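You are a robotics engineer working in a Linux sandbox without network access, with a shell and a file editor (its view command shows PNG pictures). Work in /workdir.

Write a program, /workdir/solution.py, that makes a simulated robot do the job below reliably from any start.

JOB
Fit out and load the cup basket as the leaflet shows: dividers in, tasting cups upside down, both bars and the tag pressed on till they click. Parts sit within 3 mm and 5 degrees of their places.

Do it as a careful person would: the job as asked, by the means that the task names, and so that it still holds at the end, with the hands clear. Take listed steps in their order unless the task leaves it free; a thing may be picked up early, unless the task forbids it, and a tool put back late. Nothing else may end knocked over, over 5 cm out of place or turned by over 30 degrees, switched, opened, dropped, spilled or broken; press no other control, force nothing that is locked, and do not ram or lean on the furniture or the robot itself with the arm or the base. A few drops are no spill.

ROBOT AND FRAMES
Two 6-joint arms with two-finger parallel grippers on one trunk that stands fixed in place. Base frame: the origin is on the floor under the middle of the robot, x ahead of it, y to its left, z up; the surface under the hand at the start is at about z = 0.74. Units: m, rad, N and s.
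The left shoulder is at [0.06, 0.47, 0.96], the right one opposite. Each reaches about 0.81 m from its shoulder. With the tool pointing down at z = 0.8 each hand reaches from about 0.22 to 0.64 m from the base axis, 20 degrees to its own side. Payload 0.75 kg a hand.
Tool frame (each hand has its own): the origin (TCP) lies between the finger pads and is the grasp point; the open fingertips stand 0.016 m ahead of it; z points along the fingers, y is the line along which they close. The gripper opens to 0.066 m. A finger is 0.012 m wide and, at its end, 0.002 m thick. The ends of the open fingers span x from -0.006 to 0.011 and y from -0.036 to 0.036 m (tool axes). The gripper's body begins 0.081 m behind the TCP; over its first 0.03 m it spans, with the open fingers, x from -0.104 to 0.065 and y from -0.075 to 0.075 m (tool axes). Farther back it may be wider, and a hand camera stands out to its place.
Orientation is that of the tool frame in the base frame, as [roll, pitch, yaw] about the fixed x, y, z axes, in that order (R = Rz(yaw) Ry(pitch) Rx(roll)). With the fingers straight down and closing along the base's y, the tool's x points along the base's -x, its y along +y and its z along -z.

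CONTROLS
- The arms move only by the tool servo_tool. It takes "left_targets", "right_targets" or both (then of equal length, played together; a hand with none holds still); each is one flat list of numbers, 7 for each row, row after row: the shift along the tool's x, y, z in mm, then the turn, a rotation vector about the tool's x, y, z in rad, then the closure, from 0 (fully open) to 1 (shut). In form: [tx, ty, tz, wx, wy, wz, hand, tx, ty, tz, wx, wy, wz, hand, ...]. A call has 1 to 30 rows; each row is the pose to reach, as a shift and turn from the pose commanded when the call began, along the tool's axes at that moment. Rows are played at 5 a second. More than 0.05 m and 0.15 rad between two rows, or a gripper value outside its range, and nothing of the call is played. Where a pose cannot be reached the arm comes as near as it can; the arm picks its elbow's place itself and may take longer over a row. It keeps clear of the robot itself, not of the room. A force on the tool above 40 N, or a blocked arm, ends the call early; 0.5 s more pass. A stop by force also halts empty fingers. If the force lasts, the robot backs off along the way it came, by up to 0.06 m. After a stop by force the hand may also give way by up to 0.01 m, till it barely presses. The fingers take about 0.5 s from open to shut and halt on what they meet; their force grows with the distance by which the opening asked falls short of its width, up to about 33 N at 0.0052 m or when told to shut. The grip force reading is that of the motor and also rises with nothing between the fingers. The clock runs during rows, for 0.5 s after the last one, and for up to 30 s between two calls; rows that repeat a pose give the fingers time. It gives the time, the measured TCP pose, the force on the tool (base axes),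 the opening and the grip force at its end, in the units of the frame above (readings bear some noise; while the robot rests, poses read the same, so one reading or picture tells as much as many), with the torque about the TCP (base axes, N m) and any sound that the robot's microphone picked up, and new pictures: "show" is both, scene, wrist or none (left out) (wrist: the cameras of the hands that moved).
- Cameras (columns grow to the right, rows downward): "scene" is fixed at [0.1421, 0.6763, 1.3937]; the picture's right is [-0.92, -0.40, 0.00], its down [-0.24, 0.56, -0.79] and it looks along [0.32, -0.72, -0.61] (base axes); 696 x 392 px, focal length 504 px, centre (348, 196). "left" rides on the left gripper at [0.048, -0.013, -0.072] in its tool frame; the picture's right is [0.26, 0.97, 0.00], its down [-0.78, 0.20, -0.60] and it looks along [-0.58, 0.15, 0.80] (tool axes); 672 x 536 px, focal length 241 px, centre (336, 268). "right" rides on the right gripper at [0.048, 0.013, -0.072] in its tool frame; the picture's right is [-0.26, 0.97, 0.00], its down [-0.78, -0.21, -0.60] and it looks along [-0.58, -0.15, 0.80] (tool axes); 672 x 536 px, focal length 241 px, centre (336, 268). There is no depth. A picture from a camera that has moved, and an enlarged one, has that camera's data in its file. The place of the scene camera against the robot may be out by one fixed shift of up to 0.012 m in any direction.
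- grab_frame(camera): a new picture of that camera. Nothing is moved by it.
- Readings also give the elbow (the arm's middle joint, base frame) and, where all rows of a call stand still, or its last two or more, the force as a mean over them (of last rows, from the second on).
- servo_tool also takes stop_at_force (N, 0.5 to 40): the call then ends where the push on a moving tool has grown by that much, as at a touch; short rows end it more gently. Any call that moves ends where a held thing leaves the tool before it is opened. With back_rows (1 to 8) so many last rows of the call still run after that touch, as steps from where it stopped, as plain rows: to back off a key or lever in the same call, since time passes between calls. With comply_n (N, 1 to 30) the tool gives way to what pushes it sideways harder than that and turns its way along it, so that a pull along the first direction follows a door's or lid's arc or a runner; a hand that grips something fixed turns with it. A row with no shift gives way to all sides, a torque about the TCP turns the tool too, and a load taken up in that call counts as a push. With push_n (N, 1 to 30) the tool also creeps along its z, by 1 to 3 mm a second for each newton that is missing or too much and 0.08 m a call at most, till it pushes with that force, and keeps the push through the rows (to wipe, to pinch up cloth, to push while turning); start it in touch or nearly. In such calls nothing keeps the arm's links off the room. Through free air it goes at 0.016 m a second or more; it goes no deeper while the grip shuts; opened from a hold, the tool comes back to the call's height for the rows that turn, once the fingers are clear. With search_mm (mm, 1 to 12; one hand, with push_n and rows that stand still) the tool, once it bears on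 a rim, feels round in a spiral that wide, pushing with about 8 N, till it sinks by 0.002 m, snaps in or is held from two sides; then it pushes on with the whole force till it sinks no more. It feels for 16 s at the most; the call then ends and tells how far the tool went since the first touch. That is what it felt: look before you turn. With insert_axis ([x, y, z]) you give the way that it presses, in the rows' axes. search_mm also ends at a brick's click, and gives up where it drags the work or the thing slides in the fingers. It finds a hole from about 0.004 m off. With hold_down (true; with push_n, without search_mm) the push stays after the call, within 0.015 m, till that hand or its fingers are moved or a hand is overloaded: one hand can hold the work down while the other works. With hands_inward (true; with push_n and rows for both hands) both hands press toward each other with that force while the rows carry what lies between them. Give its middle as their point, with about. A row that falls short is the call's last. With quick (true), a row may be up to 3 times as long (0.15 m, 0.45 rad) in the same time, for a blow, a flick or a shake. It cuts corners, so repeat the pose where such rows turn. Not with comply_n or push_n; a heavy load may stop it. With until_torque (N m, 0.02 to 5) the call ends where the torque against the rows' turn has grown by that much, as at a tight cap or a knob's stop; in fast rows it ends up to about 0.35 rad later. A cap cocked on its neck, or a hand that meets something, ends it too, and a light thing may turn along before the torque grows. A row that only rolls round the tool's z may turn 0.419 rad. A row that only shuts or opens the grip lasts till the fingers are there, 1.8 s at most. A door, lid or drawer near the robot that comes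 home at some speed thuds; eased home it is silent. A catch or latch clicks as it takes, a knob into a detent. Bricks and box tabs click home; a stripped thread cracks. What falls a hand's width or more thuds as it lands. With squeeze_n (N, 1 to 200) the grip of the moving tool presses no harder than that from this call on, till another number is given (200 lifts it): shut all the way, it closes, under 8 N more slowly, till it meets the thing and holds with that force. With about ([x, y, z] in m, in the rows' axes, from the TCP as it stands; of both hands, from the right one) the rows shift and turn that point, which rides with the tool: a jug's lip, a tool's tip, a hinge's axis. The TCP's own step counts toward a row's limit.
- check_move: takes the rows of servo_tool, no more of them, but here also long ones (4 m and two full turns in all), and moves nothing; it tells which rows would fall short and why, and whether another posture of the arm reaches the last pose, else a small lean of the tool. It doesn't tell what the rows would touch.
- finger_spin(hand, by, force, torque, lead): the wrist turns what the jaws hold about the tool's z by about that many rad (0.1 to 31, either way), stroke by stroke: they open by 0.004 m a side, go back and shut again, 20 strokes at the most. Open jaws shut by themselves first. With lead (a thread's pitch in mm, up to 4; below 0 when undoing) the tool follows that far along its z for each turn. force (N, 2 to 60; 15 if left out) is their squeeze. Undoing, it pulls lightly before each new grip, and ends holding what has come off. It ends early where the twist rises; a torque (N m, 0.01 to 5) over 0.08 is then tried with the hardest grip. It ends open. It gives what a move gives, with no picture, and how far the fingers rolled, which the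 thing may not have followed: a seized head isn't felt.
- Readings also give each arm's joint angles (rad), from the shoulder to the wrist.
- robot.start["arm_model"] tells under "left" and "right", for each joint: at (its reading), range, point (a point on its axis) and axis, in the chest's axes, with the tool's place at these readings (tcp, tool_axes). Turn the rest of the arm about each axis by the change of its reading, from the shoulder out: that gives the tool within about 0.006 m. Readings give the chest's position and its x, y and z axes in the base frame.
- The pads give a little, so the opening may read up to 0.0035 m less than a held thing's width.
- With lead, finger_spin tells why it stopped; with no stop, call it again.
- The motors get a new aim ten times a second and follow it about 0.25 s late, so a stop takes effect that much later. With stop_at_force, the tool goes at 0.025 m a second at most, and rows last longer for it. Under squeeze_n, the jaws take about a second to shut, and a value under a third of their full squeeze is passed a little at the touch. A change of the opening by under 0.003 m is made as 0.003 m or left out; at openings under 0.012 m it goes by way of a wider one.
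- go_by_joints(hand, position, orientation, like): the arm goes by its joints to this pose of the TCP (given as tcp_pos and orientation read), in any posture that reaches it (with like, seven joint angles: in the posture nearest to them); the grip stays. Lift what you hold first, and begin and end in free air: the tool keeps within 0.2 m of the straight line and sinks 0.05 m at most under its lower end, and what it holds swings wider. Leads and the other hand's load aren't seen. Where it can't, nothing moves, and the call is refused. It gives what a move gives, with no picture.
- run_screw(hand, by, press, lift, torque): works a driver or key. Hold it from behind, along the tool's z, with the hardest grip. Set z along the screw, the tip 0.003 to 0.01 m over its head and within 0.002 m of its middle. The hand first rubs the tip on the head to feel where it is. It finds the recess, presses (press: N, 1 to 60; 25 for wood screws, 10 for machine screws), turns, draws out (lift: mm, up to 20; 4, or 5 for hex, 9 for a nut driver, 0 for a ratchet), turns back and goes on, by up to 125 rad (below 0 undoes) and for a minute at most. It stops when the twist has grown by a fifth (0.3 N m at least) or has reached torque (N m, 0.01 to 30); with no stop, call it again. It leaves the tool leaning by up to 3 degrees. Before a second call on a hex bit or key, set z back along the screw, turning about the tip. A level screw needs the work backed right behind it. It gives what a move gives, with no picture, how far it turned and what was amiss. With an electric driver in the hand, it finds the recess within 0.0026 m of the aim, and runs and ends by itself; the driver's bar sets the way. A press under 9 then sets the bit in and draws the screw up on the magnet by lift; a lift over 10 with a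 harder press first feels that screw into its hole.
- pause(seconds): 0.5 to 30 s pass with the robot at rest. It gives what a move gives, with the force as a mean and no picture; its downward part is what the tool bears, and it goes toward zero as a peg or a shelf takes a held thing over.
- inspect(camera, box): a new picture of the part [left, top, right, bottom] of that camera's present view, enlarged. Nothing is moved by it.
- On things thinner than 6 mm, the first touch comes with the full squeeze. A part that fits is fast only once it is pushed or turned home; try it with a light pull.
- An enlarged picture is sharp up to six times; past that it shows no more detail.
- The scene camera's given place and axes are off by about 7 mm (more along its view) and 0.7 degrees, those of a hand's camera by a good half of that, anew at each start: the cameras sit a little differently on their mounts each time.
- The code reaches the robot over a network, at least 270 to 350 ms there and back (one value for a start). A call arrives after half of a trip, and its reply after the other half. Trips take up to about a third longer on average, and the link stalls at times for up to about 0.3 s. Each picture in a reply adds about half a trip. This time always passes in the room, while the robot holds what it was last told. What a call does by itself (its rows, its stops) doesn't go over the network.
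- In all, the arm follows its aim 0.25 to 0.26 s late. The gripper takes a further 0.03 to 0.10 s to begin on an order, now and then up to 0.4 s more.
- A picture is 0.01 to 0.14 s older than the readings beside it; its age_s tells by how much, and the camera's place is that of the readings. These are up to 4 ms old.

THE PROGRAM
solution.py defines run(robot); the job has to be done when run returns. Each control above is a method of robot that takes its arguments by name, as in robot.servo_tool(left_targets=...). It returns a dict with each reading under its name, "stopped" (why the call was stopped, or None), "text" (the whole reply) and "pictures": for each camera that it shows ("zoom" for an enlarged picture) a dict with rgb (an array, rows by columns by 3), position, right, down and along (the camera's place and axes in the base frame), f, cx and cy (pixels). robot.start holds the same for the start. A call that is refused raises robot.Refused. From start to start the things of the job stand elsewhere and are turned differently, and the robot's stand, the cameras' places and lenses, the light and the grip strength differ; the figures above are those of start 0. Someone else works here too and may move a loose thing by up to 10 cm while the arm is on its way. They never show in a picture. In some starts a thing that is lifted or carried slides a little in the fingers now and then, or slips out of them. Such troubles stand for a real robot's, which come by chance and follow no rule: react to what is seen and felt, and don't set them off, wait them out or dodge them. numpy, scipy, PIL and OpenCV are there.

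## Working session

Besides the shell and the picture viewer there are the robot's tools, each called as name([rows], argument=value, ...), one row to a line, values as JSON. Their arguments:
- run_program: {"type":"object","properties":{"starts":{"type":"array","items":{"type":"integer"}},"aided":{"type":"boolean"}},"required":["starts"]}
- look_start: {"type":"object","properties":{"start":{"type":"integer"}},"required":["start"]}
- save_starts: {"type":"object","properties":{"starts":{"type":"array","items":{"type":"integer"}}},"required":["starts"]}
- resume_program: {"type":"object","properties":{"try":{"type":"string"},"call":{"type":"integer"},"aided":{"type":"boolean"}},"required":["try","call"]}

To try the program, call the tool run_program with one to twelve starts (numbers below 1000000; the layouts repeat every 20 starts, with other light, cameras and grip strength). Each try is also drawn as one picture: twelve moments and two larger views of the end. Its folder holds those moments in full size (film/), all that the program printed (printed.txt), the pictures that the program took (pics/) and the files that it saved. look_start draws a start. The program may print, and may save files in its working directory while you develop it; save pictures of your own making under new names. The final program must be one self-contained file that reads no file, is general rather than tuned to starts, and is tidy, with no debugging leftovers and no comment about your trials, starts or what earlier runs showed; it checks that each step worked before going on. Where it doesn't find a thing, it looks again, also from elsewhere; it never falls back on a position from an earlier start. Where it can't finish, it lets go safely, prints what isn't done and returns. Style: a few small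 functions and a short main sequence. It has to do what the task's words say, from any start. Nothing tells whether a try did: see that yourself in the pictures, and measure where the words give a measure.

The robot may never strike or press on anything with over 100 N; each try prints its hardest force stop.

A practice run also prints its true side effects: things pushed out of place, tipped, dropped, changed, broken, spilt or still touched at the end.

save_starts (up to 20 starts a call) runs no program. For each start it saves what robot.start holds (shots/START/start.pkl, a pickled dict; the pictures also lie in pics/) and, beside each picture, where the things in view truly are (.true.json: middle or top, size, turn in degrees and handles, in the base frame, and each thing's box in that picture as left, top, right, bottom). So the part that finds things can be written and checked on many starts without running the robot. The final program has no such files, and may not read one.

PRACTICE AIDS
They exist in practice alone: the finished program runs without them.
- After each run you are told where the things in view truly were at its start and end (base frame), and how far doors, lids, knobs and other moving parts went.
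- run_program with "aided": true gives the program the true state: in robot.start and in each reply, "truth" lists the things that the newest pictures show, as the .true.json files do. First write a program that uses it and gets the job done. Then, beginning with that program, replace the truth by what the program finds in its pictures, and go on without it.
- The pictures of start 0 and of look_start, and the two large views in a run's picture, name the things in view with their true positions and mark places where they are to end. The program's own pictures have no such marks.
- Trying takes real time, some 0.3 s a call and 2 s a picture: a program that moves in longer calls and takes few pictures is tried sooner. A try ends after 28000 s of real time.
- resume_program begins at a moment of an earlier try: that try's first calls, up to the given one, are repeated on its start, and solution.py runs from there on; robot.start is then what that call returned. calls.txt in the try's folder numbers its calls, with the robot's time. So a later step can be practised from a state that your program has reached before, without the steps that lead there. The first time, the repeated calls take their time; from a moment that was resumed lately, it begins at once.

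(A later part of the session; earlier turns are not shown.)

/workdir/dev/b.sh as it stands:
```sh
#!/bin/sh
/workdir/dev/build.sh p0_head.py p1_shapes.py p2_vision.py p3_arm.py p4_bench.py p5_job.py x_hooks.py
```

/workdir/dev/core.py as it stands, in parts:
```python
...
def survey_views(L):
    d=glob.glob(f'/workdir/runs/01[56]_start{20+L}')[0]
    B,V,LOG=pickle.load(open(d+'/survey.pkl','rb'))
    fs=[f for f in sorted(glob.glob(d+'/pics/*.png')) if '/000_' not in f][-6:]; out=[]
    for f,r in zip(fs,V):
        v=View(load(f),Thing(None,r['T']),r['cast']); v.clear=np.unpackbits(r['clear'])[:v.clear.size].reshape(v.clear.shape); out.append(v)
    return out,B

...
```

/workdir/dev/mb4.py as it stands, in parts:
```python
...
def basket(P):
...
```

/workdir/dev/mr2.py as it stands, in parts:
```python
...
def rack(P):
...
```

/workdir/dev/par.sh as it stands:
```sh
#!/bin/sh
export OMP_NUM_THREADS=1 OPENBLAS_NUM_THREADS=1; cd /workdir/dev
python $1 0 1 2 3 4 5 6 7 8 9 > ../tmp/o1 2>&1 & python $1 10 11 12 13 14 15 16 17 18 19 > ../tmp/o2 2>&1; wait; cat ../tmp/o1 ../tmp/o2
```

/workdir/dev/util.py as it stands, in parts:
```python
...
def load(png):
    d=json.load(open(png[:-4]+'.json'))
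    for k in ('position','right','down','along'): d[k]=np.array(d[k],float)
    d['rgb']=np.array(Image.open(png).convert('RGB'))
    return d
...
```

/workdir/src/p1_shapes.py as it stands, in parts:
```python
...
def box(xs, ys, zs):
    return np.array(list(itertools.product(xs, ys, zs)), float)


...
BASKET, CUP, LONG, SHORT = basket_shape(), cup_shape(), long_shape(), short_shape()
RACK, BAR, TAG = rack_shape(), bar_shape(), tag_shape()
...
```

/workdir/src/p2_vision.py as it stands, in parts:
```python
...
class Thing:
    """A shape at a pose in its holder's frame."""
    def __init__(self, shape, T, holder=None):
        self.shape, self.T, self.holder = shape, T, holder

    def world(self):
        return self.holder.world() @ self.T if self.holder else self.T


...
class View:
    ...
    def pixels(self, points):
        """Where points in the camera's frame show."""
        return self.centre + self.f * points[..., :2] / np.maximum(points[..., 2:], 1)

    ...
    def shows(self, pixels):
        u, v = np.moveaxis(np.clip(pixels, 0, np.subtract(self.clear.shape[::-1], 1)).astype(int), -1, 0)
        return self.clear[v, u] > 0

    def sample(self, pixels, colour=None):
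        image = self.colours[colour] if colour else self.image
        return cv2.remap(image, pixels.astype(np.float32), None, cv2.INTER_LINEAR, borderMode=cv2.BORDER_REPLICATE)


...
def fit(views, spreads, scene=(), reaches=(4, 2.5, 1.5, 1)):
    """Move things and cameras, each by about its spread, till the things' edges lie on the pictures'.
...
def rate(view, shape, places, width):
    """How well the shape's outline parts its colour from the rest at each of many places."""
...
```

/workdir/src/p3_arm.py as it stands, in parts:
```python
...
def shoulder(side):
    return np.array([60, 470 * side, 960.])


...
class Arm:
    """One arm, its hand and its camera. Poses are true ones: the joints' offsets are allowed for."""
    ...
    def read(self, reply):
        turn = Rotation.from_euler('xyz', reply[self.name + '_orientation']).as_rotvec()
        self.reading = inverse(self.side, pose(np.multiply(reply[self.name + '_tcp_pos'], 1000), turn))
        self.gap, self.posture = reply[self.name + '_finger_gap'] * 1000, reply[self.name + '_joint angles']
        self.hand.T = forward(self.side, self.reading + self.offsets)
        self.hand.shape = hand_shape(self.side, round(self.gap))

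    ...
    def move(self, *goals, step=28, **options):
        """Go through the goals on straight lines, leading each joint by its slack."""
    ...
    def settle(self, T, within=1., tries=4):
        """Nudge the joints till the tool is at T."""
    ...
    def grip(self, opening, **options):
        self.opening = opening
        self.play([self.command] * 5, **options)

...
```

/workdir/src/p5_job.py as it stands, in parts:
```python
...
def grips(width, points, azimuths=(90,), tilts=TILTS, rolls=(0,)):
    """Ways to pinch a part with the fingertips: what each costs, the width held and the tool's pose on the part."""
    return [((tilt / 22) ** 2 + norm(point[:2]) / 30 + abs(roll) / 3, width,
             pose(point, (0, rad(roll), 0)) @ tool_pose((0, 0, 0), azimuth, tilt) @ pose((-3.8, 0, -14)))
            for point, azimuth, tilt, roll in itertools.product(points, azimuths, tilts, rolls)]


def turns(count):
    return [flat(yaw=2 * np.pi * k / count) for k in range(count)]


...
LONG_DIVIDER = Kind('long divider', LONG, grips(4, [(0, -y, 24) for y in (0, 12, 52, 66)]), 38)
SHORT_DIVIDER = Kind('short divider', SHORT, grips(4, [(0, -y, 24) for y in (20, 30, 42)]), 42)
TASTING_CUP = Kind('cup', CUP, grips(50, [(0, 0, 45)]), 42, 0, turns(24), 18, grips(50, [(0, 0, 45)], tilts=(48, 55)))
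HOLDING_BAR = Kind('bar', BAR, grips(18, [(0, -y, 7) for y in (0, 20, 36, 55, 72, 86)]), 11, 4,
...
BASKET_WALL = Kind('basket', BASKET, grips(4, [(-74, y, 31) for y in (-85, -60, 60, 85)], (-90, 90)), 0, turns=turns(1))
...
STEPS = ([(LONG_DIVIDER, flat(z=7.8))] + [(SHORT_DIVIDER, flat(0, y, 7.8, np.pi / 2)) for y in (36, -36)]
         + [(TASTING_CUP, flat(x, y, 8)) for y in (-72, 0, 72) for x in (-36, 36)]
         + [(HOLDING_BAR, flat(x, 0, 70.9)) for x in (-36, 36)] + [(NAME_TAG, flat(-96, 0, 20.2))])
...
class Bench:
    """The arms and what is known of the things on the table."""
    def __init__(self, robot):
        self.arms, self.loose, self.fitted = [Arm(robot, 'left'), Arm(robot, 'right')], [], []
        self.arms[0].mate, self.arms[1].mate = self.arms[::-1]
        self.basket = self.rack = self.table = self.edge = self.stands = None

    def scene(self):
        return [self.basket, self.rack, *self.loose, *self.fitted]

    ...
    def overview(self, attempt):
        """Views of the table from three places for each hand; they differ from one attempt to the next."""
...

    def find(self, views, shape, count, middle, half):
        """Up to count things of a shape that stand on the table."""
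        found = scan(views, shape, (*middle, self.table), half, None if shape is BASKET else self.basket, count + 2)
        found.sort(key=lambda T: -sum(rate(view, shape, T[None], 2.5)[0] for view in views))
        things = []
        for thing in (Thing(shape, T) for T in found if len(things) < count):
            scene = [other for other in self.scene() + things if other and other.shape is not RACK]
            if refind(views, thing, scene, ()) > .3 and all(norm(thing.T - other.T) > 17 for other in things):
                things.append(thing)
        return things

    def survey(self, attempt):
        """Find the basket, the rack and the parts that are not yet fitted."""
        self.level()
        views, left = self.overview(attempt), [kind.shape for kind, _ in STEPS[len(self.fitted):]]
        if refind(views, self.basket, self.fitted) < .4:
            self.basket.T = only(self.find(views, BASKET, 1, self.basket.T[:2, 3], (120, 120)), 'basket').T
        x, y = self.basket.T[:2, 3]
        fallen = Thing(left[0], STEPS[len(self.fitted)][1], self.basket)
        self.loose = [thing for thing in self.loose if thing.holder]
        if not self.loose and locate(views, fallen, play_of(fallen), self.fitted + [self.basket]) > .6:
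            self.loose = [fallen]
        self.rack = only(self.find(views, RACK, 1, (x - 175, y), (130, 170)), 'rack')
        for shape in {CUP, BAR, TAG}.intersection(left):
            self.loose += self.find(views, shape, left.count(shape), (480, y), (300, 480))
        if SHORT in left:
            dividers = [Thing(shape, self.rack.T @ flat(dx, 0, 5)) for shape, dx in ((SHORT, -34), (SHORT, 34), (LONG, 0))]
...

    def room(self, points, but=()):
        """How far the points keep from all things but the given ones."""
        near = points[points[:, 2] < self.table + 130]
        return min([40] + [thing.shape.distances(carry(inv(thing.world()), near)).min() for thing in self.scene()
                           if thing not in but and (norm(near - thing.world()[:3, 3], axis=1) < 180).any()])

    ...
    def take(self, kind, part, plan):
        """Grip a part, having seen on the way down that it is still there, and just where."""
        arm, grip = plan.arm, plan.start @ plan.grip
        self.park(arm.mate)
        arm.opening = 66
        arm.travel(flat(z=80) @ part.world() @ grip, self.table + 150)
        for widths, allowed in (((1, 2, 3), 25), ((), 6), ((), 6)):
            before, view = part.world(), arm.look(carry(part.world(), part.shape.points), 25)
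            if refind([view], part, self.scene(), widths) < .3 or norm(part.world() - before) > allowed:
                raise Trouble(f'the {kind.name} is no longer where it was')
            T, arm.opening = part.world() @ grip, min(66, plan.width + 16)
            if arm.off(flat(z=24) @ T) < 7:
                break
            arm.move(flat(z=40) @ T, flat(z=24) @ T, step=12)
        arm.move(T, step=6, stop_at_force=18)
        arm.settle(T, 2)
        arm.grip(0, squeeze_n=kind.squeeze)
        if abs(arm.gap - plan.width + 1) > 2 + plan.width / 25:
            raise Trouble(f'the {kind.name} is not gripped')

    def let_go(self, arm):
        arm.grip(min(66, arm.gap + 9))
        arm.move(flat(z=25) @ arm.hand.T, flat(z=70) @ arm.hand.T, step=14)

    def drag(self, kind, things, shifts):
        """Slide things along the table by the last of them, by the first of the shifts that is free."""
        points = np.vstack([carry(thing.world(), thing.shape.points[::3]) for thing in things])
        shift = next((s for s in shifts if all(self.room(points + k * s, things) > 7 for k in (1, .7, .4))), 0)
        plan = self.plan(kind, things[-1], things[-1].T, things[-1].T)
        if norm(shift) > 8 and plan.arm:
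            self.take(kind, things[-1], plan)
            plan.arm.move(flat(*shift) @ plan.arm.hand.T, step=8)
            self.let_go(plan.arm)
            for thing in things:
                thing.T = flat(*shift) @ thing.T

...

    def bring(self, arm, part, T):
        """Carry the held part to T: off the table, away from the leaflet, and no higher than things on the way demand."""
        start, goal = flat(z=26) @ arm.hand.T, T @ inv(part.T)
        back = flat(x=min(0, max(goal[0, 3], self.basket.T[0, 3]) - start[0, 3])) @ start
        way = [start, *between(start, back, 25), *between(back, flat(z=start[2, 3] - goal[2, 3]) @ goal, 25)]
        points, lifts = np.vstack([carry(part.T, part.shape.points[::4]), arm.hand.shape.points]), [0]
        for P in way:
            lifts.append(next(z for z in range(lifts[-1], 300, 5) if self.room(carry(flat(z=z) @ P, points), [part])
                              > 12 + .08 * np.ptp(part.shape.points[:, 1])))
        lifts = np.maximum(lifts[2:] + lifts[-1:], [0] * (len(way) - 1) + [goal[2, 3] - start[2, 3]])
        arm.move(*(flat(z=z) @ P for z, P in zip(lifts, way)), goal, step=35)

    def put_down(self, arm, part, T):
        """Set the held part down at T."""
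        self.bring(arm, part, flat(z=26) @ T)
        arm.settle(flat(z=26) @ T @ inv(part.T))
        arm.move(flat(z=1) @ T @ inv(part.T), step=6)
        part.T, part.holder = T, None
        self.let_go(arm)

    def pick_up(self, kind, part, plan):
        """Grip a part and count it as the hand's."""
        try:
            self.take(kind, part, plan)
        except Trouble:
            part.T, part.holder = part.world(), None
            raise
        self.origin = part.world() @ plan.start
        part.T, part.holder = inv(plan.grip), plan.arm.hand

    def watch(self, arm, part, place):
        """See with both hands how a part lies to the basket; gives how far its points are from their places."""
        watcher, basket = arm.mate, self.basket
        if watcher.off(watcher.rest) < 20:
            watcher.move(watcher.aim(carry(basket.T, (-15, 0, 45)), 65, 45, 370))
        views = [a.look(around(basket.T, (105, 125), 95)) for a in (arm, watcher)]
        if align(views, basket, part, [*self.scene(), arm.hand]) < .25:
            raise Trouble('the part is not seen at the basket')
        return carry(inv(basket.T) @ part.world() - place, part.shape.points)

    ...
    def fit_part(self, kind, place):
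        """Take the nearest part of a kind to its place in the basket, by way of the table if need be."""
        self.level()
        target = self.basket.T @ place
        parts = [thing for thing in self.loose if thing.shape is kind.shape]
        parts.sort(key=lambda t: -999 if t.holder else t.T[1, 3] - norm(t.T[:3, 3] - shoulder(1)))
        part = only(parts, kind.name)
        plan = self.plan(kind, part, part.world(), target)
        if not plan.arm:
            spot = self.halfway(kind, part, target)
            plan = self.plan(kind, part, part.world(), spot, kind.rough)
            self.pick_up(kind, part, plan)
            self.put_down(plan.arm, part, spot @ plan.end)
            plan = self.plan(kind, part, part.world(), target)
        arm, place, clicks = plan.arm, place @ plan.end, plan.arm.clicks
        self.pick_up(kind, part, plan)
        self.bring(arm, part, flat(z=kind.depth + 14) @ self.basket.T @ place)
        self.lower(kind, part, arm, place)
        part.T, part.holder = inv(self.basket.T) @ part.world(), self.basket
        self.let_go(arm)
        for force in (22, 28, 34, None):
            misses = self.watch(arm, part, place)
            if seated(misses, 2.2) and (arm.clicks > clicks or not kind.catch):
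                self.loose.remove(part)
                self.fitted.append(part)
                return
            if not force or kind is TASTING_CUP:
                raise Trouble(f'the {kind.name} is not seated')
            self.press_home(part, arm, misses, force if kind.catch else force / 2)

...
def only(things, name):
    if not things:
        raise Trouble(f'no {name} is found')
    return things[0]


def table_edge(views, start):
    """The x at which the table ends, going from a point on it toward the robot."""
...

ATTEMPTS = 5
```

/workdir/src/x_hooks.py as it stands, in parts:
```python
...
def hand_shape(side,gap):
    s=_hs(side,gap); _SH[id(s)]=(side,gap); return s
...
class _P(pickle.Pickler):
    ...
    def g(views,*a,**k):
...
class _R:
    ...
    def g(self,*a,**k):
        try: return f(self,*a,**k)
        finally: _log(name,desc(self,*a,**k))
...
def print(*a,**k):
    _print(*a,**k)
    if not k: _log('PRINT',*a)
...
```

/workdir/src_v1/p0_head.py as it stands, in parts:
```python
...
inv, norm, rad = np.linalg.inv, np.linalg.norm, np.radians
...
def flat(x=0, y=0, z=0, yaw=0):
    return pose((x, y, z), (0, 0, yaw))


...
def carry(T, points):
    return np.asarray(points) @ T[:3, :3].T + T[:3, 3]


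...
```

```bash
cd /workdir; python - <<'E'
p='src/p5_job.py'; s=open(p).read()
a=s.index('    def find(self'); b=s.index('    def room(self')
s=s[:a]+'''    def find(self, views, shape, count, middle, half):
        """Up to count things of a shape that stand on the table."""
        found = scan(views, shape, (*middle, self.table), half, None if shape is BASKET else self.basket, count + 2)
        rated, things = [(sum(rate(view, shape, T[None], 2.5)[0] for view in views), T) for T in found], []
        for score, T in sorted(rated, key=lambda pair: -pair[0]):
            if score > (.4 if shape is RACK else .9) and all(norm(T - thing.T) > 17 for thing in things):
                things.append(Thing(shape, T))
                fit(views, {things[-1]: (3, 3, 0, 0, 0, .02 * (shape is not CUP))}, (), (4, 3, 2))
        return things[:count]

    def survey(self, attempt):
        """Find the basket, the rack and the parts that are not yet fitted."""
        views, left = self.overview(attempt), [kind.shape for kind, _ in STEPS[len(self.fitted):]]
        self.basket.T = only(self.find(views, BASKET, 1, self.basket.T[:2, 3], (110, 110)), 'basket').T
        x, y = self.basket.T[:2, 3]
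        self.rack.T = only(self.find(views, RACK, 1, (x - 175, y), (130, 170)), 'rack').T
        self.loose = [thing for thing in self.loose if thing.holder and thing.doubts < 2]
        for shape in {CUP, BAR, TAG}.intersection(left):
            self.loose += self.find(views, shape, left.count(shape), (480, y), (300, 480))
        if sum(thing.shape is left[0] for thing in self.loose) < left.count(left[0]):
            self.loose.append(Thing(left[0], STEPS[len(self.fitted)][1], self.basket))  # it may have fallen in
        if self.edge is None:
            self.edge = table_edge(views, self.rack.T[:3, 3])
            self.stands = [thing.T[:2, 3] for thing in self.scene() if not thing.holder]

'''+s[b:]
s=s.replace('''        self.arms, self.loose, self.fitted = [Arm(robot, 'left'), Arm(robot, 'right')], [], []
''','''        self.arms, self.rack, self.fitted = [Arm(robot, 'left'), Arm(robot, 'right')], Thing(RACK, None), []
''')
s=s.replace('''        self.basket = self.rack = self.table = self.edge = self.stands = None
''','''        self.loose = [Thing(shape, flat(x, 0, 5), self.rack) for shape, x in ((LONG, 0), (SHORT, -34), (SHORT, 34))]
        self.basket = self.table = self.edge = self.stands = self.origin = None
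''')
a=s.index('    def drag(self'); b=s.index('    def bring(self')
s=s[:a]+'''    def drag(self, kind, handle, shifts):
        """Slide a thing, with what holds it, along the table by the first of the shifts that is free."""
        base = handle.holder or handle
        things = [thing for thing in self.scene() if base in (thing, thing.holder)]
        points = np.vstack([carry(thing.world(), thing.shape.points[::3]) for thing in things])
        shift = next((s for s in shifts if all(self.room(points + k * s, things) > 7 for k in (1, .7, .4))), 0)
        plan = self.plan(kind, handle, handle.world(), handle.world())
        if norm(shift) > 8 and plan.arm:
            self.take(kind, handle, plan)
            plan.arm.move(flat(*shift) @ plan.arm.hand.T, step=8)
            self.let_go(plan.arm)
            base.T = flat(*shift) @ base.T

    def draw_in(self):
        """Bring the basket within easy reach, first making room by easing the rack toward the table's edge."""
        (x, y), rack = self.basket.T[:2, 3], self.rack.T[:2, 3]
        shifts = [s for s in box(range(-45, 1, 5), range(-30, 31, 10), [0])
                  if norm(rack + s[:2] - self.stands[1]) < 45.5 and rack[0] + s[0] > self.edge + 32]
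        if self.loose[0].holder is self.rack:
            self.drag(LONG_DIVIDER, self.loose[0], sorted(shifts, key=lambda s: max(0, rack[0] + s[0] - 350) + .3 * norm(s)))
        shifts = sorted(box(range(-100, 1, 5), range(-40, 41, 10), [0]),
                        key=lambda s: max(0, x + s[0] - 515) + .6 * max(0, abs(y + s[1] - 45) - 10) + .2 * norm(s))
        self.drag(BASKET_WALL, self.basket, shifts)

'''+s[b:]
a=s.index('    def put_down(self'); b=s.index('    def watch(self')
s=s[:a]+'''    def pick_up(self, kind, part, plan):
        self.take(kind, part, plan)
        self.origin = Thing(part.shape, part.T @ plan.start, part.holder)
        part.T, part.holder = inv(plan.grip), plan.arm.hand

    def put_down(self, arm, part, spot):
        T = spot.world() @ inv(part.T)
        self.bring(arm, part, flat(z=26) @ spot.world())
        arm.settle(flat(z=26) @ T)
        arm.move(flat(z=1) @ T, step=6)
        part.T, part.holder = spot.T, spot.holder
        self.let_go(arm)

'''+s[b:]
s=s.replace('''> allowed:
                raise''','''> allowed:
                part.T, part.doubts = part.T @ inv(part.world()) @ before, part.doubts + 1
                raise''')
s=s.replace("self.put_down(plan.arm, part, spot @ plan.end)","self.put_down(plan.arm, part, Thing(part.shape, spot @ plan.end))")
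s=s.replace('''                part.T, part.holder = part.world(), None
            if arm.opening''','''                part.T, part.holder = self.origin.T, self.origin.holder
            if arm.opening''')
s=s.replace("parts.sort(key=lambda t: -999 if t.holder else t.T[1, 3] - norm(t.T[:3, 3] - shoulder(1)))","parts.sort(key=lambda t: (t.holder is not self.basket, t.world()[1, 3] - norm(t.world()[:3, 3] - shoulder(1))))")
s=s.replace("ATTEMPTS = 5","ATTEMPTS = 6")
open(p,'w').write(s)
p='src/p2_vision.py'; s=open(p).read()
s=s.replace("self.shape, self.T, self.holder = shape, T, holder","self.shape, self.T, self.holder, self.doubts = shape, T, holder, 0")
open(p,'w').write(s)
E
cd dev; cat > t6.py <<'E'
from core import *
import core
N={id(v):k for k,v in list(globals().items()) if isinstance(v,Shape)}
class A:
    def __init__(s,r,n): s.side=1 if n=='left' else -1; s.name=n[0]
core.Arm=A
_sc=scan; LOG=[]
def scan(views,shape,*a):
    r=_sc(views,shape,*a); LOG.append(N[id(shape)][0]+':'+','.join(f'{x*10:.0f}' for x in sorted([sum(rate(v,shape,T[None],2.5)[0] for v in views) for T in r])[::-1])); return r
core.scan=scan
for L in map(int,sys.argv[1:]):
    views,B=survey_views(L); LOG.clear(); t=time.time()
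    b=Bench(None); b.table=B[2,3]-3.5; b.basket=Thing(BASKET,B); b.overview=lambda a:views
    try: b.survey(0)
    except Trouble as e: print(e)
    print(L,len(b.loose),round(time.time()-t),'edge',round((b.edge or 0)-B[0,3]),(b.basket.T-B)[:2,3].round(),*LOG,flush=True)
    pickle.dump(([(N[id(t.shape)],t.T) for t in b.scene() if not t.holder],b.edge),open(f'/workdir/tmp/lay{L}.pkl','wb'))
E
./par.sh t6.py
```

```text
0 12 5 edge -271 [0. 0.] B:27,2,2 R:17,5,4 B:26,25,8,7 C:39,36,35,35,21,21,8,6 T:21,4,3
1 12 4 edge -271 [0. 0.] B:27,2,2 R:22,9,6 B:25,23,9,6 C:36,35,34,33,22,20,5,4 T:22,8
2 12 4 edge -270 [0. 0.] B:28,5,2 R:14,5,5 B:30,23,6,5 C:32,31,29,28,18,17,7,7 T:20,4,4
3 12 4 edge -270 [ 0. -0.] B:27,4,2 R:15,4,4 B:27,25,6,5 C:40,36,31,30,30,21,7,5 T:24,12,4
4 12 4 edge -271 [-0. -1.] B:25,2,2 R:11,6,6 B:28,25,9,6 C:32,30,30,29,19,15,5,5 T:23,4,3
5 12 4 edge -271 [ 0. -0.] B:24,2,2 R:14,6,4 B:27,24,9,5 C:31,26,25,22,18,15,6,5 T:19,5,5
6 12 4 edge -271 [-0. -1.] B:27,2,2 R:14,7,3 B:32,24,8,6 C:35,35,33,26,23,19,8,5 T:20,5,2
7 12 4 edge -320 [-0.  1.] B:27,2,2 R:17,6,6 B:29,28,7,5 C:32,31,28,27,18,13,6,5 T:22,4,4
8 12 4 edge -273 [-1.  0.] B:23,2,1 R:11,7,5 B:23,19,10,5 C:30,30,30,27,25,20,8,5 T:16,3,1
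9 12 5 edge -272 [ 0. -2.] B:25,2,2 R:17,7,7 B:25,25,9,5 C:34,33,30,30,18,18,8,8 T:19,5,5
10 12 5 edge -270 [-1. -1.] B:27,2,2 R:15,5,-0 B:26,25,9,7 C:32,30,29,28,22,15,6,5 T:10
11 12 4 edge -269 [-0. -0.] B:27,2,2 R:16,7,5 B:26,25,9,5 C:36,36,31,29,27,19,7,7 T:29,10,3
12 12 4 edge -270 [-1.  0.] B:25,2,1 R:14,6,5 B:28,23,9,7 C:34,33,29,28,20,19,6,5 T:19,4,3
13 12 4 edge -271 [-0. -1.] B:25,2,2 R:18,7,3 B:24,22,8,7 C:32,31,31,30,19,18,10,7 T:21,11,5
14 12 4 edge -273 [0. 0.] B:25,2,1 R:14,5,5 B:26,23,11,8 C:34,32,29,26,22,21,8,6 T:22,5,4
15 12 4 edge -273 [-0.  0.] B:25,2,2 R:17,5,4 B:25,25,8,6 C:35,32,30,27,19,17,8,5 T:20,6,4
16 12 4 edge -270 [ 0. -0.] B:26,2,2 R:16,7,6 B:26,24,8,5 C:36,32,32,30,23,20,6,6 T:18,8,4
17 12 5 edge -273 [0. 0.] B:28,2,2 R:16,6,5 B:25,25,10,5 C:37,36,35,30,21,20,9,6 T:21,4,4
18 12 4 edge -272 [ 1. -0.] B:23,2,2 R:13,5,3 B:28,27,11,7 C:32,28,27,27,21,20,8,5 T:22,12,3
19 12 5 edge -271 [-0. -0.] B:26,2,2 R:17,6,5 B:29,26,9,7 C:34,33,33,32,22,21,6,4 T:24,5,4
```

```bash
cd /workdir/dev; cat > t7.py <<'E'
from core import *
for L in (7,3,12,18,10):
    views,B=survey_views(L); things,e=pickle.load(open(f'/workdir/tmp/lay{L}.pkl','rb')); start=things[1][1][:3,3]
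    print(L,(start-B[:3,3]).round())
    for dy in(0,-90,90):
        line, drops = start+(0,dy,0) - np.outer(np.arange(55, 200, 4), (1, 0, 0)), 0
        for view in views:
            at = view.pixels(carry(inv(view.camera.T), line))
            drops = drops + np.diff(view.sample(at[None], 'light')[0]) * view.shows(at)[1:] * view.shows(at)[:-1]
        print('  ',[(int(line[i,0]-B[0,3]),round(float(drops[i]),1)) for i in np.argsort(drops)[:4]])
E
python t7.py
```

```text
7 [-173.    7.   -4.]
   [(-320, -1.5), (-272, -1.3), (-268, -0.9), (-356, -0.7)]
   [(-272, -2.0), (-360, -0.9), (-356, -0.1), (-268, -0.1)]
   [(-272, -2.3), (-360, -0.8), (-268, -0.4), (-320, -0.1)]
3 [-207.   48.   -4.]
   [(-270, -2.4), (-358, -0.7), (-354, -0.3), (-290, -0.1)]
   [(-270, -2.7), (-286, -0.9), (-290, -0.6), (-274, -0.5)]
   [(-270, -1.4), (-362, -0.7), (-274, -0.5), (-358, -0.3)]
12 [-171.    5.   -4.]
   [(-269, -1.7), (-309, -1.2), (-357, -0.5), (-273, -0.5)]
   [(-273, -2.2), (-269, -0.9), (-361, -0.5), (-357, -0.4)]
   [(-273, -2.3), (-361, -0.6), (-357, -0.5), (-269, -0.2)]
18 [-177.   10.   -4.]
   [(-271, -1.9), (-295, -0.9), (-267, -0.6), (-291, -0.2)]
   [(-271, -1.8), (-267, -0.2), (-319, -0.1), (-359, -0.1)]
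   [(-271, -1.4), (-319, -0.2), (-267, -0.2), (-291, -0.0)]
10 [-179.   27.   -4.]
   [(-269, -1.4), (-273, -1.3), (-305, -0.8), (-301, -0.1)]
   [(-269, -2.0), (-273, -1.0), (-285, -0.9), (-317, -0.2)]
   [(-273, -1.3), (-281, -0.5), (-321, -0.1), (-277, -0.1)]
```

```bash
cd /workdir; python - <<'E'
p='src/p5_job.py'; s=open(p).read()
s=s.replace('''    for view in views:
        at = view.pixels(carry(inv(view.camera.T), line))''','''    for view, y in itertools.product(views, (-90, 0, 90)):
        at = view.pixels(carry(inv(view.camera.T), line + (0, y, 0)))''')
s=s.replace("score > (.4 if shape is RACK else .9)","score > (1.1 if shape is CUP else .6)")
open(p,'w').write(s)
E
cd dev; cat > t8.py <<'E'
from core import *
import core
N={id(v):k for k,v in list(globals().items()) if isinstance(v,Shape)}
LOG=[]
class A:
    def __init__(s,r,n): s.side=1 if n=='left' else -1; s.name=n[0]; s.clicks=0; s.hand=Thing(hand_shape(s.side,20),np.eye(4))
    def move(s,*g,**k): s.hand.T=g[-1]; s.top=max(T[2,3] for T in g)
    def settle(s,*a): pass
core.Arm=A
def take(b,kind,part,p):
    p.arm.hand.T=part.world()@p.start@p.grip
    LOG.append(f"{kind.name[0]}{p.arm.name.upper()}{np.degrees(np.arccos(-p.grip[2,2])):.0f}{'/%.0f'%p.grip[1,3] if abs(p.grip[1,3])>8 else ''}:{p.cost:.0f}")
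Bench.take=take; Bench.let_go=lambda b,a:None
def lower(b,kind,part,arm,place): arm.hand.T=b.basket.T@place@inv(part.T); arm.clicks+=1
Bench.lower=lower; Bench.watch=lambda b,a,p,pl:np.zeros((3,3))
def make(L):
    things,e=pickle.load(open(f'/workdir/tmp/lay{L}.pkl','rb'))
    b=Bench(None); b.basket=Thing(BASKET,things[0][1]); b.rack.T=things[1][1]; b.table=b.basket.T[2,3]; b.edge=b.basket.T[0,3]-271
    b.loose+=[Thing(globals()[n],T) for n,T in things[2:]]; b.stands=[T[:2,3] for n,T in things]
    return b
if __name__=='__main__':
  for L in map(int,sys.argv[1:]):
    b=make(L); B0=b.basket.T; R0=b.rack.T; LOG.clear(); t=time.time()
    if B0[0,3]>535: b.draw_in()
    LOG.append('|')
    try:
        for kind,place in STEPS: b.fit_part(kind,place)
    except Trouble as e: LOG.append(str(e))
    print(L,B0[:2,3].round(),b.basket.T[:2,3].round(),round(norm(b.rack.T-R0)),*LOG,round(time.time()-t),flush=True)
E
./par.sh t8.py
```

```text
0 [569.  24.] [514.  44.] 15 lL10:1 bL16/60:4 | lL16:3 sL10/-19:2 sL22/-22:4 cR16:3 cR27:7 cR27:3 cL27:3 cL10:2 cL10:3 bR22/-38:4 bL22/-38:4 tL10:1 1
1 [567. 115.] [522.  75.] 30 lL10:1 bL10/59:4 | lL16:2 sL10/-19:1 sL22/-22:3 cR37:8 cR22:1 cL27:5 cL27:3 cL22:3 cL10:2 cL10:2 bL32/-91:16 bL42/-43:8 bL22/-38:4 tL10:1 2
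2 [566.  70.] [521.  50.] 20 lL10:1 bL10/59:4 | lL16:3 sL16/-20:2 sL22/-22:4 cR22:5 cR27:7 cL27:3 cL27:3 cL10:2 cL10:3 bR27/-39:5 bL10/-85:7 tL10:1 1
3 [515. 170.] [515. 170.] 0 | lL10:1 sL10/-19:1 sL10/-19:1 cL27:4 cL16:2 cL10:1 cL10:1 cL10:1 cL10:1 bL37/-41:7 bL10/-35:2 tL10:0 1
4 [517.  18.] [517.  18.] 0 | lL22:4 sL22/-22:2 sR22/-22:3 cR27:5 cR16:5 cR27:3 cL27:4 cL10:2 cL16:4 bR22/-38:3 bL10:1 bL27/-39:5 tL10:1 1
5 [511.  21.] [511.  21.] 0 | lL16/-12:3 sL16/-20:2 sR22/-22:3 cR10:2 cR16:5 cR27:3 cL27:4 cL10:2 cL10:3 bR22/-38:3 bL32/-24:7 tL10:1 1
6 [568.  24.] [533.  34.] 39 lL10:1 bL16/60:4 | lL22:4 sL22/-22:2 sR27/-23:4 cR10:3 cR27:8 cL27:2 cL27:4 cL10:2 cL16:4 bR10/-85:7 bL10:1 bL32/-40:6 tL10:1 2
7 [514. -30.] [514. -30.] 0 | lR16:3 sL22/-22:4 sR16/-20:2 cR27:3 cR16:4 cR16:1 cL32:7 cL16:3 cL22:6 bR16/-36:2 bL27/-89:10 tR22:3 1
8 [562.  20.] [522.  30.] 30 lR10:0 bL16/60:4 | lL16/-12:3 sL16/-20:2 sR22/-22:4 cR16:3 cR27:7 cR27:3 cL27:4 cL10:2 cL10:3 bR27/-39:4 bL10:1 bL27/-39:5 tL10:1 1
9 [514.  66.] [514.  66.] 0 | lL16:2 sL10/-19:1 sL22/-22:3 cR22:5 cL42:9 cL27:4 cL22:3 cL10:2 cL10:2 bR16/-86:7 bL16/-36:4 tL10:1 1
10 [616.  26.] [561.  36.] 45 lL10:1 bL22/87:6 | lL16/-66:5 sL27/-23:3 sR32/-34:5 cR32:7 the cup is out of reach 1
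11 [568.  15.] [513.  35.] 25 lR10:1 bL16/60:4 | lL16:3 sL16/-20:2 sL22/-22:4 cR10:2 cR22:6 cR27:3 cL27:3 cL10:2 cL10:3 bR16/-36:4 bL10/-85:7 tL10:1 1
12 [511.  18.] [511.  18.] 0 | lL16/-12:3 sL16/-20:2 sR22/-22:3 cR10:2 cR16:5 cR22:3 cL27:4 cL10:2 cL10:3 bR22/-38:3 bL27/-39:5 tL10:1 1
13 [574.  72.] [514.  52.] 15 lL10:1 bL10/59:4 | lL16:2 sL10/-19:1 sL22/-22:3 cR32:6 cR27:7 cR27:3 cL27:3 cL10:2 cL10:3 bR27/-39:4 bL22/-38:4 tL10:1 1
14 [522.  23.] [522.  23.] 0 | lL22:4 sL22/-22:2 sR22/-22:4 cR16:3 cR22:6 cR27:3 cL27:4 cL10:2 cL16:4 bR27/-39:4 bL10:1 bL16/-86:8 tL10:1 1
15 [615.  64.] [540.  54.] 35 lL10:1 bL22/62:5 | lL16/-12:3 sL16/-20:2 sL22/-22:4 cR16:4 the cup is out of reach 1
16 [511. 120.] [511. 120.] 0 | lL10:1 sL10/-19:1 sL10/-19:1 cR32:6 cL27:5 cL10:1 cL16:2 cL10:2 cL10:2 bR27/-89:10 bL10/-19:4 tL0:0 tL10:1 1
17 [560.  16.] [515.  36.] 10 lL10:1 bL16/60:4 | lL16:3 sL16/-20:2 sR22/-22:4 cR16:4 cR22:6 cL27:3 cL27:4 cL10:2 cL10:3 bR22/-38:4 bL22/-38:5 tL10:1 1
18 [566.  69.] [516.  49.] 40 lL10:1 bL10/59:4 | lL16:3 sL10/-19:2 sL22/-22:4 cR27:5 cR27:7 cL27:2 cL27:3 cL10:2 cL10:3 bR27/-39:4 bL10/-71:7 tL10:1 1
19 [519.  22.] [519.  22.] 0 | lL22:4 sL16/-20:2 sR22/-22:4 cR10:2 cR22:6 cR27:3 cL27:4 cL10:2 cL10:3 bR22/-38:4 bL10:1 bL27/-39:5 tL10:1 1
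```

```bash
cd /workdir/dev; cat > t9.py <<'E'
from t8 import *
orders={'near':[(x,y) for y in(-72,0,72) for x in(-36,36)],'far':[(x,y) for y in(-72,0,72) for x in(36,-36)],
 'mid':[(36,0),(36,-72),(36,72),(-36,0),(-36,-72),(-36,72)],'mid2':[(36,-72),(36,0),(-36,0),(-36,-72),(36,72),(-36,72)]}
for L in map(int,sys.argv[1:]):
  o=[]
  for name,od in orders.items():
    b=make(L)
    if b.basket.T[0,3]>535: b.draw_in()
    for kind,place in STEPS[:3]: b.fit_part(kind,place)
    LOG.clear()
    try:
        for x,y in od: b.fit_part(TASTING_CUP,flat(x,y,8))
    except Trouble as e: LOG.append('cXXX:')
    o.append(' '.join(l[1:] for l in LOG).ljust(42))
  print('%2d'%L,'|'.join(o),flush=True)
E
./par.sh t9.py
```

```text
 0 R16:3 R27:7 R27:3 L27:3 L10:2 L10:3       |R27:7 R10:2 R37:9 L16:1 L10:3 L10:2       |R37:6 R27:7 R10:0 L32:7 L16:1 L27:2 L10:2 |R27:7 R37:9 R27:3 L27:2 L10:3 L10:2       
 1 R37:8 R22:1 L27:5 L27:3 L22:3 L10:2 L10:2 |R37:5 L32:5 R27:5 L32:4 L16:1 L10:2 L10:2 |R37:5 L22:3 R22:1 L27:5 L27:6 L16:1 L22:2 L10:2|R37:5 L32:5 R22:1 L22:3 L27:3 L22:2 L10:2 L10:2
 2 R22:5 R27:7 L27:3 L27:3 L10:2 L10:3       |R27:7 R10:3 L32:4 L22:2 L10:3 L10:2       |R37:6 R27:7 L27:6 L22:2 L27:2 L10:2       |R27:7 R42:9 L27:3 L27:2 L10:3 L10:2       
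 3 L27:4 L16:2 L10:1 L10:1 L10:1 L10:1       |L37:5 L16:1 L10:1 L10:1 L10:1 L10:1       |L32:5 L16:2 L10:1 L10:1 L10:1 L10:1       |L37:5 L16:2 L10:1 L10:1 L10:1 L10:1       
 4 R27:5 R16:5 R27:3 L27:4 L10:2 L16:4       |R27:7 R10:2 L37:6 L22:2 L16:4 L10:2       |R37:5 R16:5 L37:9 L22:2 L27:4 L10:2       |R27:7 R32:7 R27:3 L27:3 L16:4 L10:2       
 5 R10:2 R16:5 R27:3 L27:4 L10:2 L10:3       |R16:5 R10:2 L37:5 L16:1 L10:3 L10:2       |R32:5 R16:5 L27:6 L16:1 L27:3 L10:2       |R16:5 R32:7 R27:3 L27:3 L10:3 L10:2       
 6 R10:3 R27:8 L27:2 L27:4 L10:2 L16:4       |R27:7 R10:3 L32:4 L22:1 L16:4 L10:2       |R37:6 R27:8 L27:5 L22:1 L27:3 L10:2       |R27:7 L42:7 L27:2 L27:3 L16:4 L10:2       
 7 R27:3 R16:4 R16:1 L32:7 L16:3 L22:6       |R22:5 R10:1 R27:4 L27:2 L27:6 L16:3       |R32:4 R16:4 R10:0 R37:9 L27:2 L37:7 L16:3 |R22:5 R27:4 R16:1 L37:7 L27:6 L16:3       
 8 R16:3 R27:7 R27:3 L27:4 L10:2 L10:3       |R27:7 R10:2 R37:9 L22:2 L10:4 L10:2       |R37:6 R27:7 XXX:                          |R27:7 R37:9 R27:3 L27:3 L10:4 L10:2       
 9 R22:5 L42:9 L27:4 L22:3 L10:2 L10:2       |R22:1 L32:5 R10:3 L37:4 L10:1 L10:2 L10:2 |R42:8 L37:10 L27:6 L10:1 L22:2 L10:2      |R22:1 L32:5 L37:8 L27:4 L22:2 L10:2 L10:2 
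10 R32:7 XXX:                                |XXX:                                      |XXX:                                      |XXX:                                      
11 R10:2 R22:6 R27:3 L27:3 L10:2 L10:3       |R22:6 R10:2 R32:7 L16:1 L10:3 L10:2       |R32:6 R22:6 XXX:                          |R22:6 R32:7 R27:3 L27:3 L10:3 L10:2       
12 R10:2 R16:5 R22:3 L27:4 L10:2 L10:3       |R16:5 R10:2 L37:5 L16:1 L10:3 L10:2       |R32:5 R16:5 L32:7 L16:1 L27:3 L10:2       |R16:5 R32:6 R22:3 L27:3 L10:3 L10:2       
13 R32:6 R27:7 R27:3 L27:3 L10:2 L10:3       |R27:8 R10:3 L37:5 L16:1 L10:3 L10:2       |R37:6 R27:7 L32:7 L16:1 L27:2 L10:2       |R27:8 R37:9 R27:3 L27:2 L10:3 L10:2       
14 R16:3 R22:6 R27:3 L27:4 L10:2 L16:4       |R22:6 R10:2 L37:5 L22:2 L16:4 L10:2       |R32:5 R22:6 L32:7 L22:2 L27:3 L10:2       |R22:6 R32:7 R27:3 L27:3 L16:4 L10:2       
15 R16:4 XXX:                                |XXX:                                      |R42:8 XXX:                                |XXX:                                      
16 R32:6 L27:5 L10:1 L16:2 L10:2 L10:2       |R27:2 L27:3 L22:3 L16:2 L10:1 L10:2 L10:2 |R27:2 L16:2 L27:5 L10:2 L10:1 L16:1 L10:2 |R27:2 L27:3 L22:4 L10:1 L16:1 L10:2 L10:2 
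17 R16:4 R22:6 L27:3 L27:4 L10:2 L10:3       |R22:6 R10:2 L32:4 L22:2 L10:3 L10:2       |R37:6 R22:6 L27:5 L22:2 L27:3 L10:2       |R22:6 R32:7 L27:3 L27:3 L10:3 L10:2       
18 R27:5 R27:7 L27:2 L27:3 L10:2 L10:3       |R27:7 R10:3 L27:3 L16:1 L10:3 L10:2       |R37:6 R27:7 L27:5 L16:1 L27:2 L10:2       |R27:7 R37:9 L27:2 L27:2 L10:3 L10:2       
19 R10:2 R22:6 R27:3 L27:4 L10:2 L10:3       |R22:6 R10:2 L37:5 L22:2 L10:3 L10:2       |R32:5 R22:6 L32:8 L22:2 L27:3 L10:2       |R22:6 R32:7 R27:3 L27:3 L10:3 L10:2       
```

```bash
cd /workdir; python - <<'E'
p='src/p5_job.py'; s=open(p).read()
s=s.replace('''    return [((tilt / 22) ** 2 + norm(point[:2]) / 30 + abs(roll) / 3, width,''','''    return [((tilt / 22) ** 2 + norm(point[:2]) / 30 + (point[2] - points[0][2]) / 2.5 + abs(roll) / 3, width,''')
s=s.replace("grips(50, [(0, 0, 45)]), 42, 0, turns(24), 18, grips(50, [(0, 0, 45)], tilts=(48, 55)))","grips(50, [(0, 0, z) for z in (45, 49, 53)]), 42, 0, turns(24), 18,\n                   grips(50, [(0, 0, 45), (0, 0, 51)], tilts=(48, 55)))")
open(p,'w').write(s)
E
cd dev; sed -i "s/{'\/%.0f'%p.grip\[1,3\] if abs(p.grip\[1,3\])>8 else ''}/{'\/%.0f'%p.grip[1,3] if abs(p.grip[1,3])>8 else '^' if kind is TASTING_CUP and (p.grip@(3.8,0,14,1))[2]>46 else ''}/" t8.py; ./par.sh t8.py | cut -d'|' -f2 | cut -c28-; ./b.sh
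```

```text
:4 cR16:3 cR27^:7 cR27:3 cL27:3 cL10:2 cL10:3 bR22/-38:4 bL22/-38:4 tL10:1 1
:3 cR37^:8 cR37^:9 cL27:3 cL22:3 cL10:2 cL10:2 bL32/-91:16 bL42/-43:8 bL22/-38:4 tL10:1 2
:4 cR22^:4 cR27^:7 cL27:3 cL27:3 cL10:2 cL10:3 bR27/-39:5 bL10/-85:7 tL10:1 1
:1 cL27:4 cL16:2 cL10:1 cL10:1 cL10:1 cL10:1 bL37/-41:7 bL10/-35:2 tL10:0 1
:3 cR27^:5 cR16:5 cR27:3 cL27:4 cL10:2 cL16:4 bR22/-38:3 bL10:1 bL27/-39:5 tL10:1 1
/-22:3 cR10:2 cR16:5 cR27:3 cL27:4 cL10:2 cL10:3 bR22/-38:3 bL32/-24:7 tL10:1 1
:4 cR10:3 cR27^:7 cL27:2 cL27:4 cL10:2 cL16:4 bR10/-85:7 bL10:1 bL32/-40:6 tL10:1 2
:2 cR27:3 cR16:4 cR16:1 cL32^:6 cL16^:3 cL22:6 bR16/-36:2 bL27/-89:10 tR22:3 1
/-22:4 cR16:3 cR27^:6 cR27:3 cL27:4 cL10:2 cL10:3 bR27/-39:4 bL10:1 bL27/-39:5 tL10:1 2
:3 cR22^:4 cR32^:7 cL27:4 cL22:3 cL10:2 cL10:2 bR16/-86:7 bL16/-36:4 tL10:1 1
/-34:5 cR32^:6 cR37^:9 cR32:5 cL32^:5 cL16^:3 cL22:6 bR22/-74:9 bL10:1 bL42/-43:8 tL10:2 2
:4 cR10:2 cR27^:6 cR27:3 cL27:3 cL10:2 cL10:3 bR16/-36:4 bL10/-85:7 tL10:1 1
/-22:3 cR10:2 cR16:5 cR22:3 cL27:4 cL10:2 cL10:3 bR22/-38:3 bL27/-39:5 tL10:1 1
:3 cR27^:5 cR27^:7 cR27:3 cL27:3 cL10:2 cL10:3 bR27/-39:4 bL22/-38:4 tL10:1 1
:4 cR16:3 cR22^:6 cR27:3 cL27:4 cL10:2 cL16:4 bR27/-39:4 bL10:1 bL16/-86:8 tL10:1 1
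/-22:4 cR16:4 cR37^:10 cR32:4 cL27:4 cL10:2 cL10:4 bR32/-40:5 bL27/-39:5 tL10:1 1
:1 cR32^:6 cL27:5 cL10:1 cL16:2 cL10:2 cL10:2 bR27/-89:10 bL10/-19:4 tL0:0 tL10:1 1
:4 cR16:4 cR27^:6 cL27:3 cL27:4 cL10:2 cL10:3 bR22/-38:4 bL22/-38:5 tL10:1 2
:4 cR27^:5 cR27^:7 cL27:2 cL27:3 cL10:2 cL10:3 bR27/-39:4 bL10/-71:7 tL10:1 1
:4 cR10:2 cR27^:6 cR27:3 cL27:4 cL10:2 cL10:3 bR22/-38:4 bL10:1 bL27/-39:5 tL10:1 2
```

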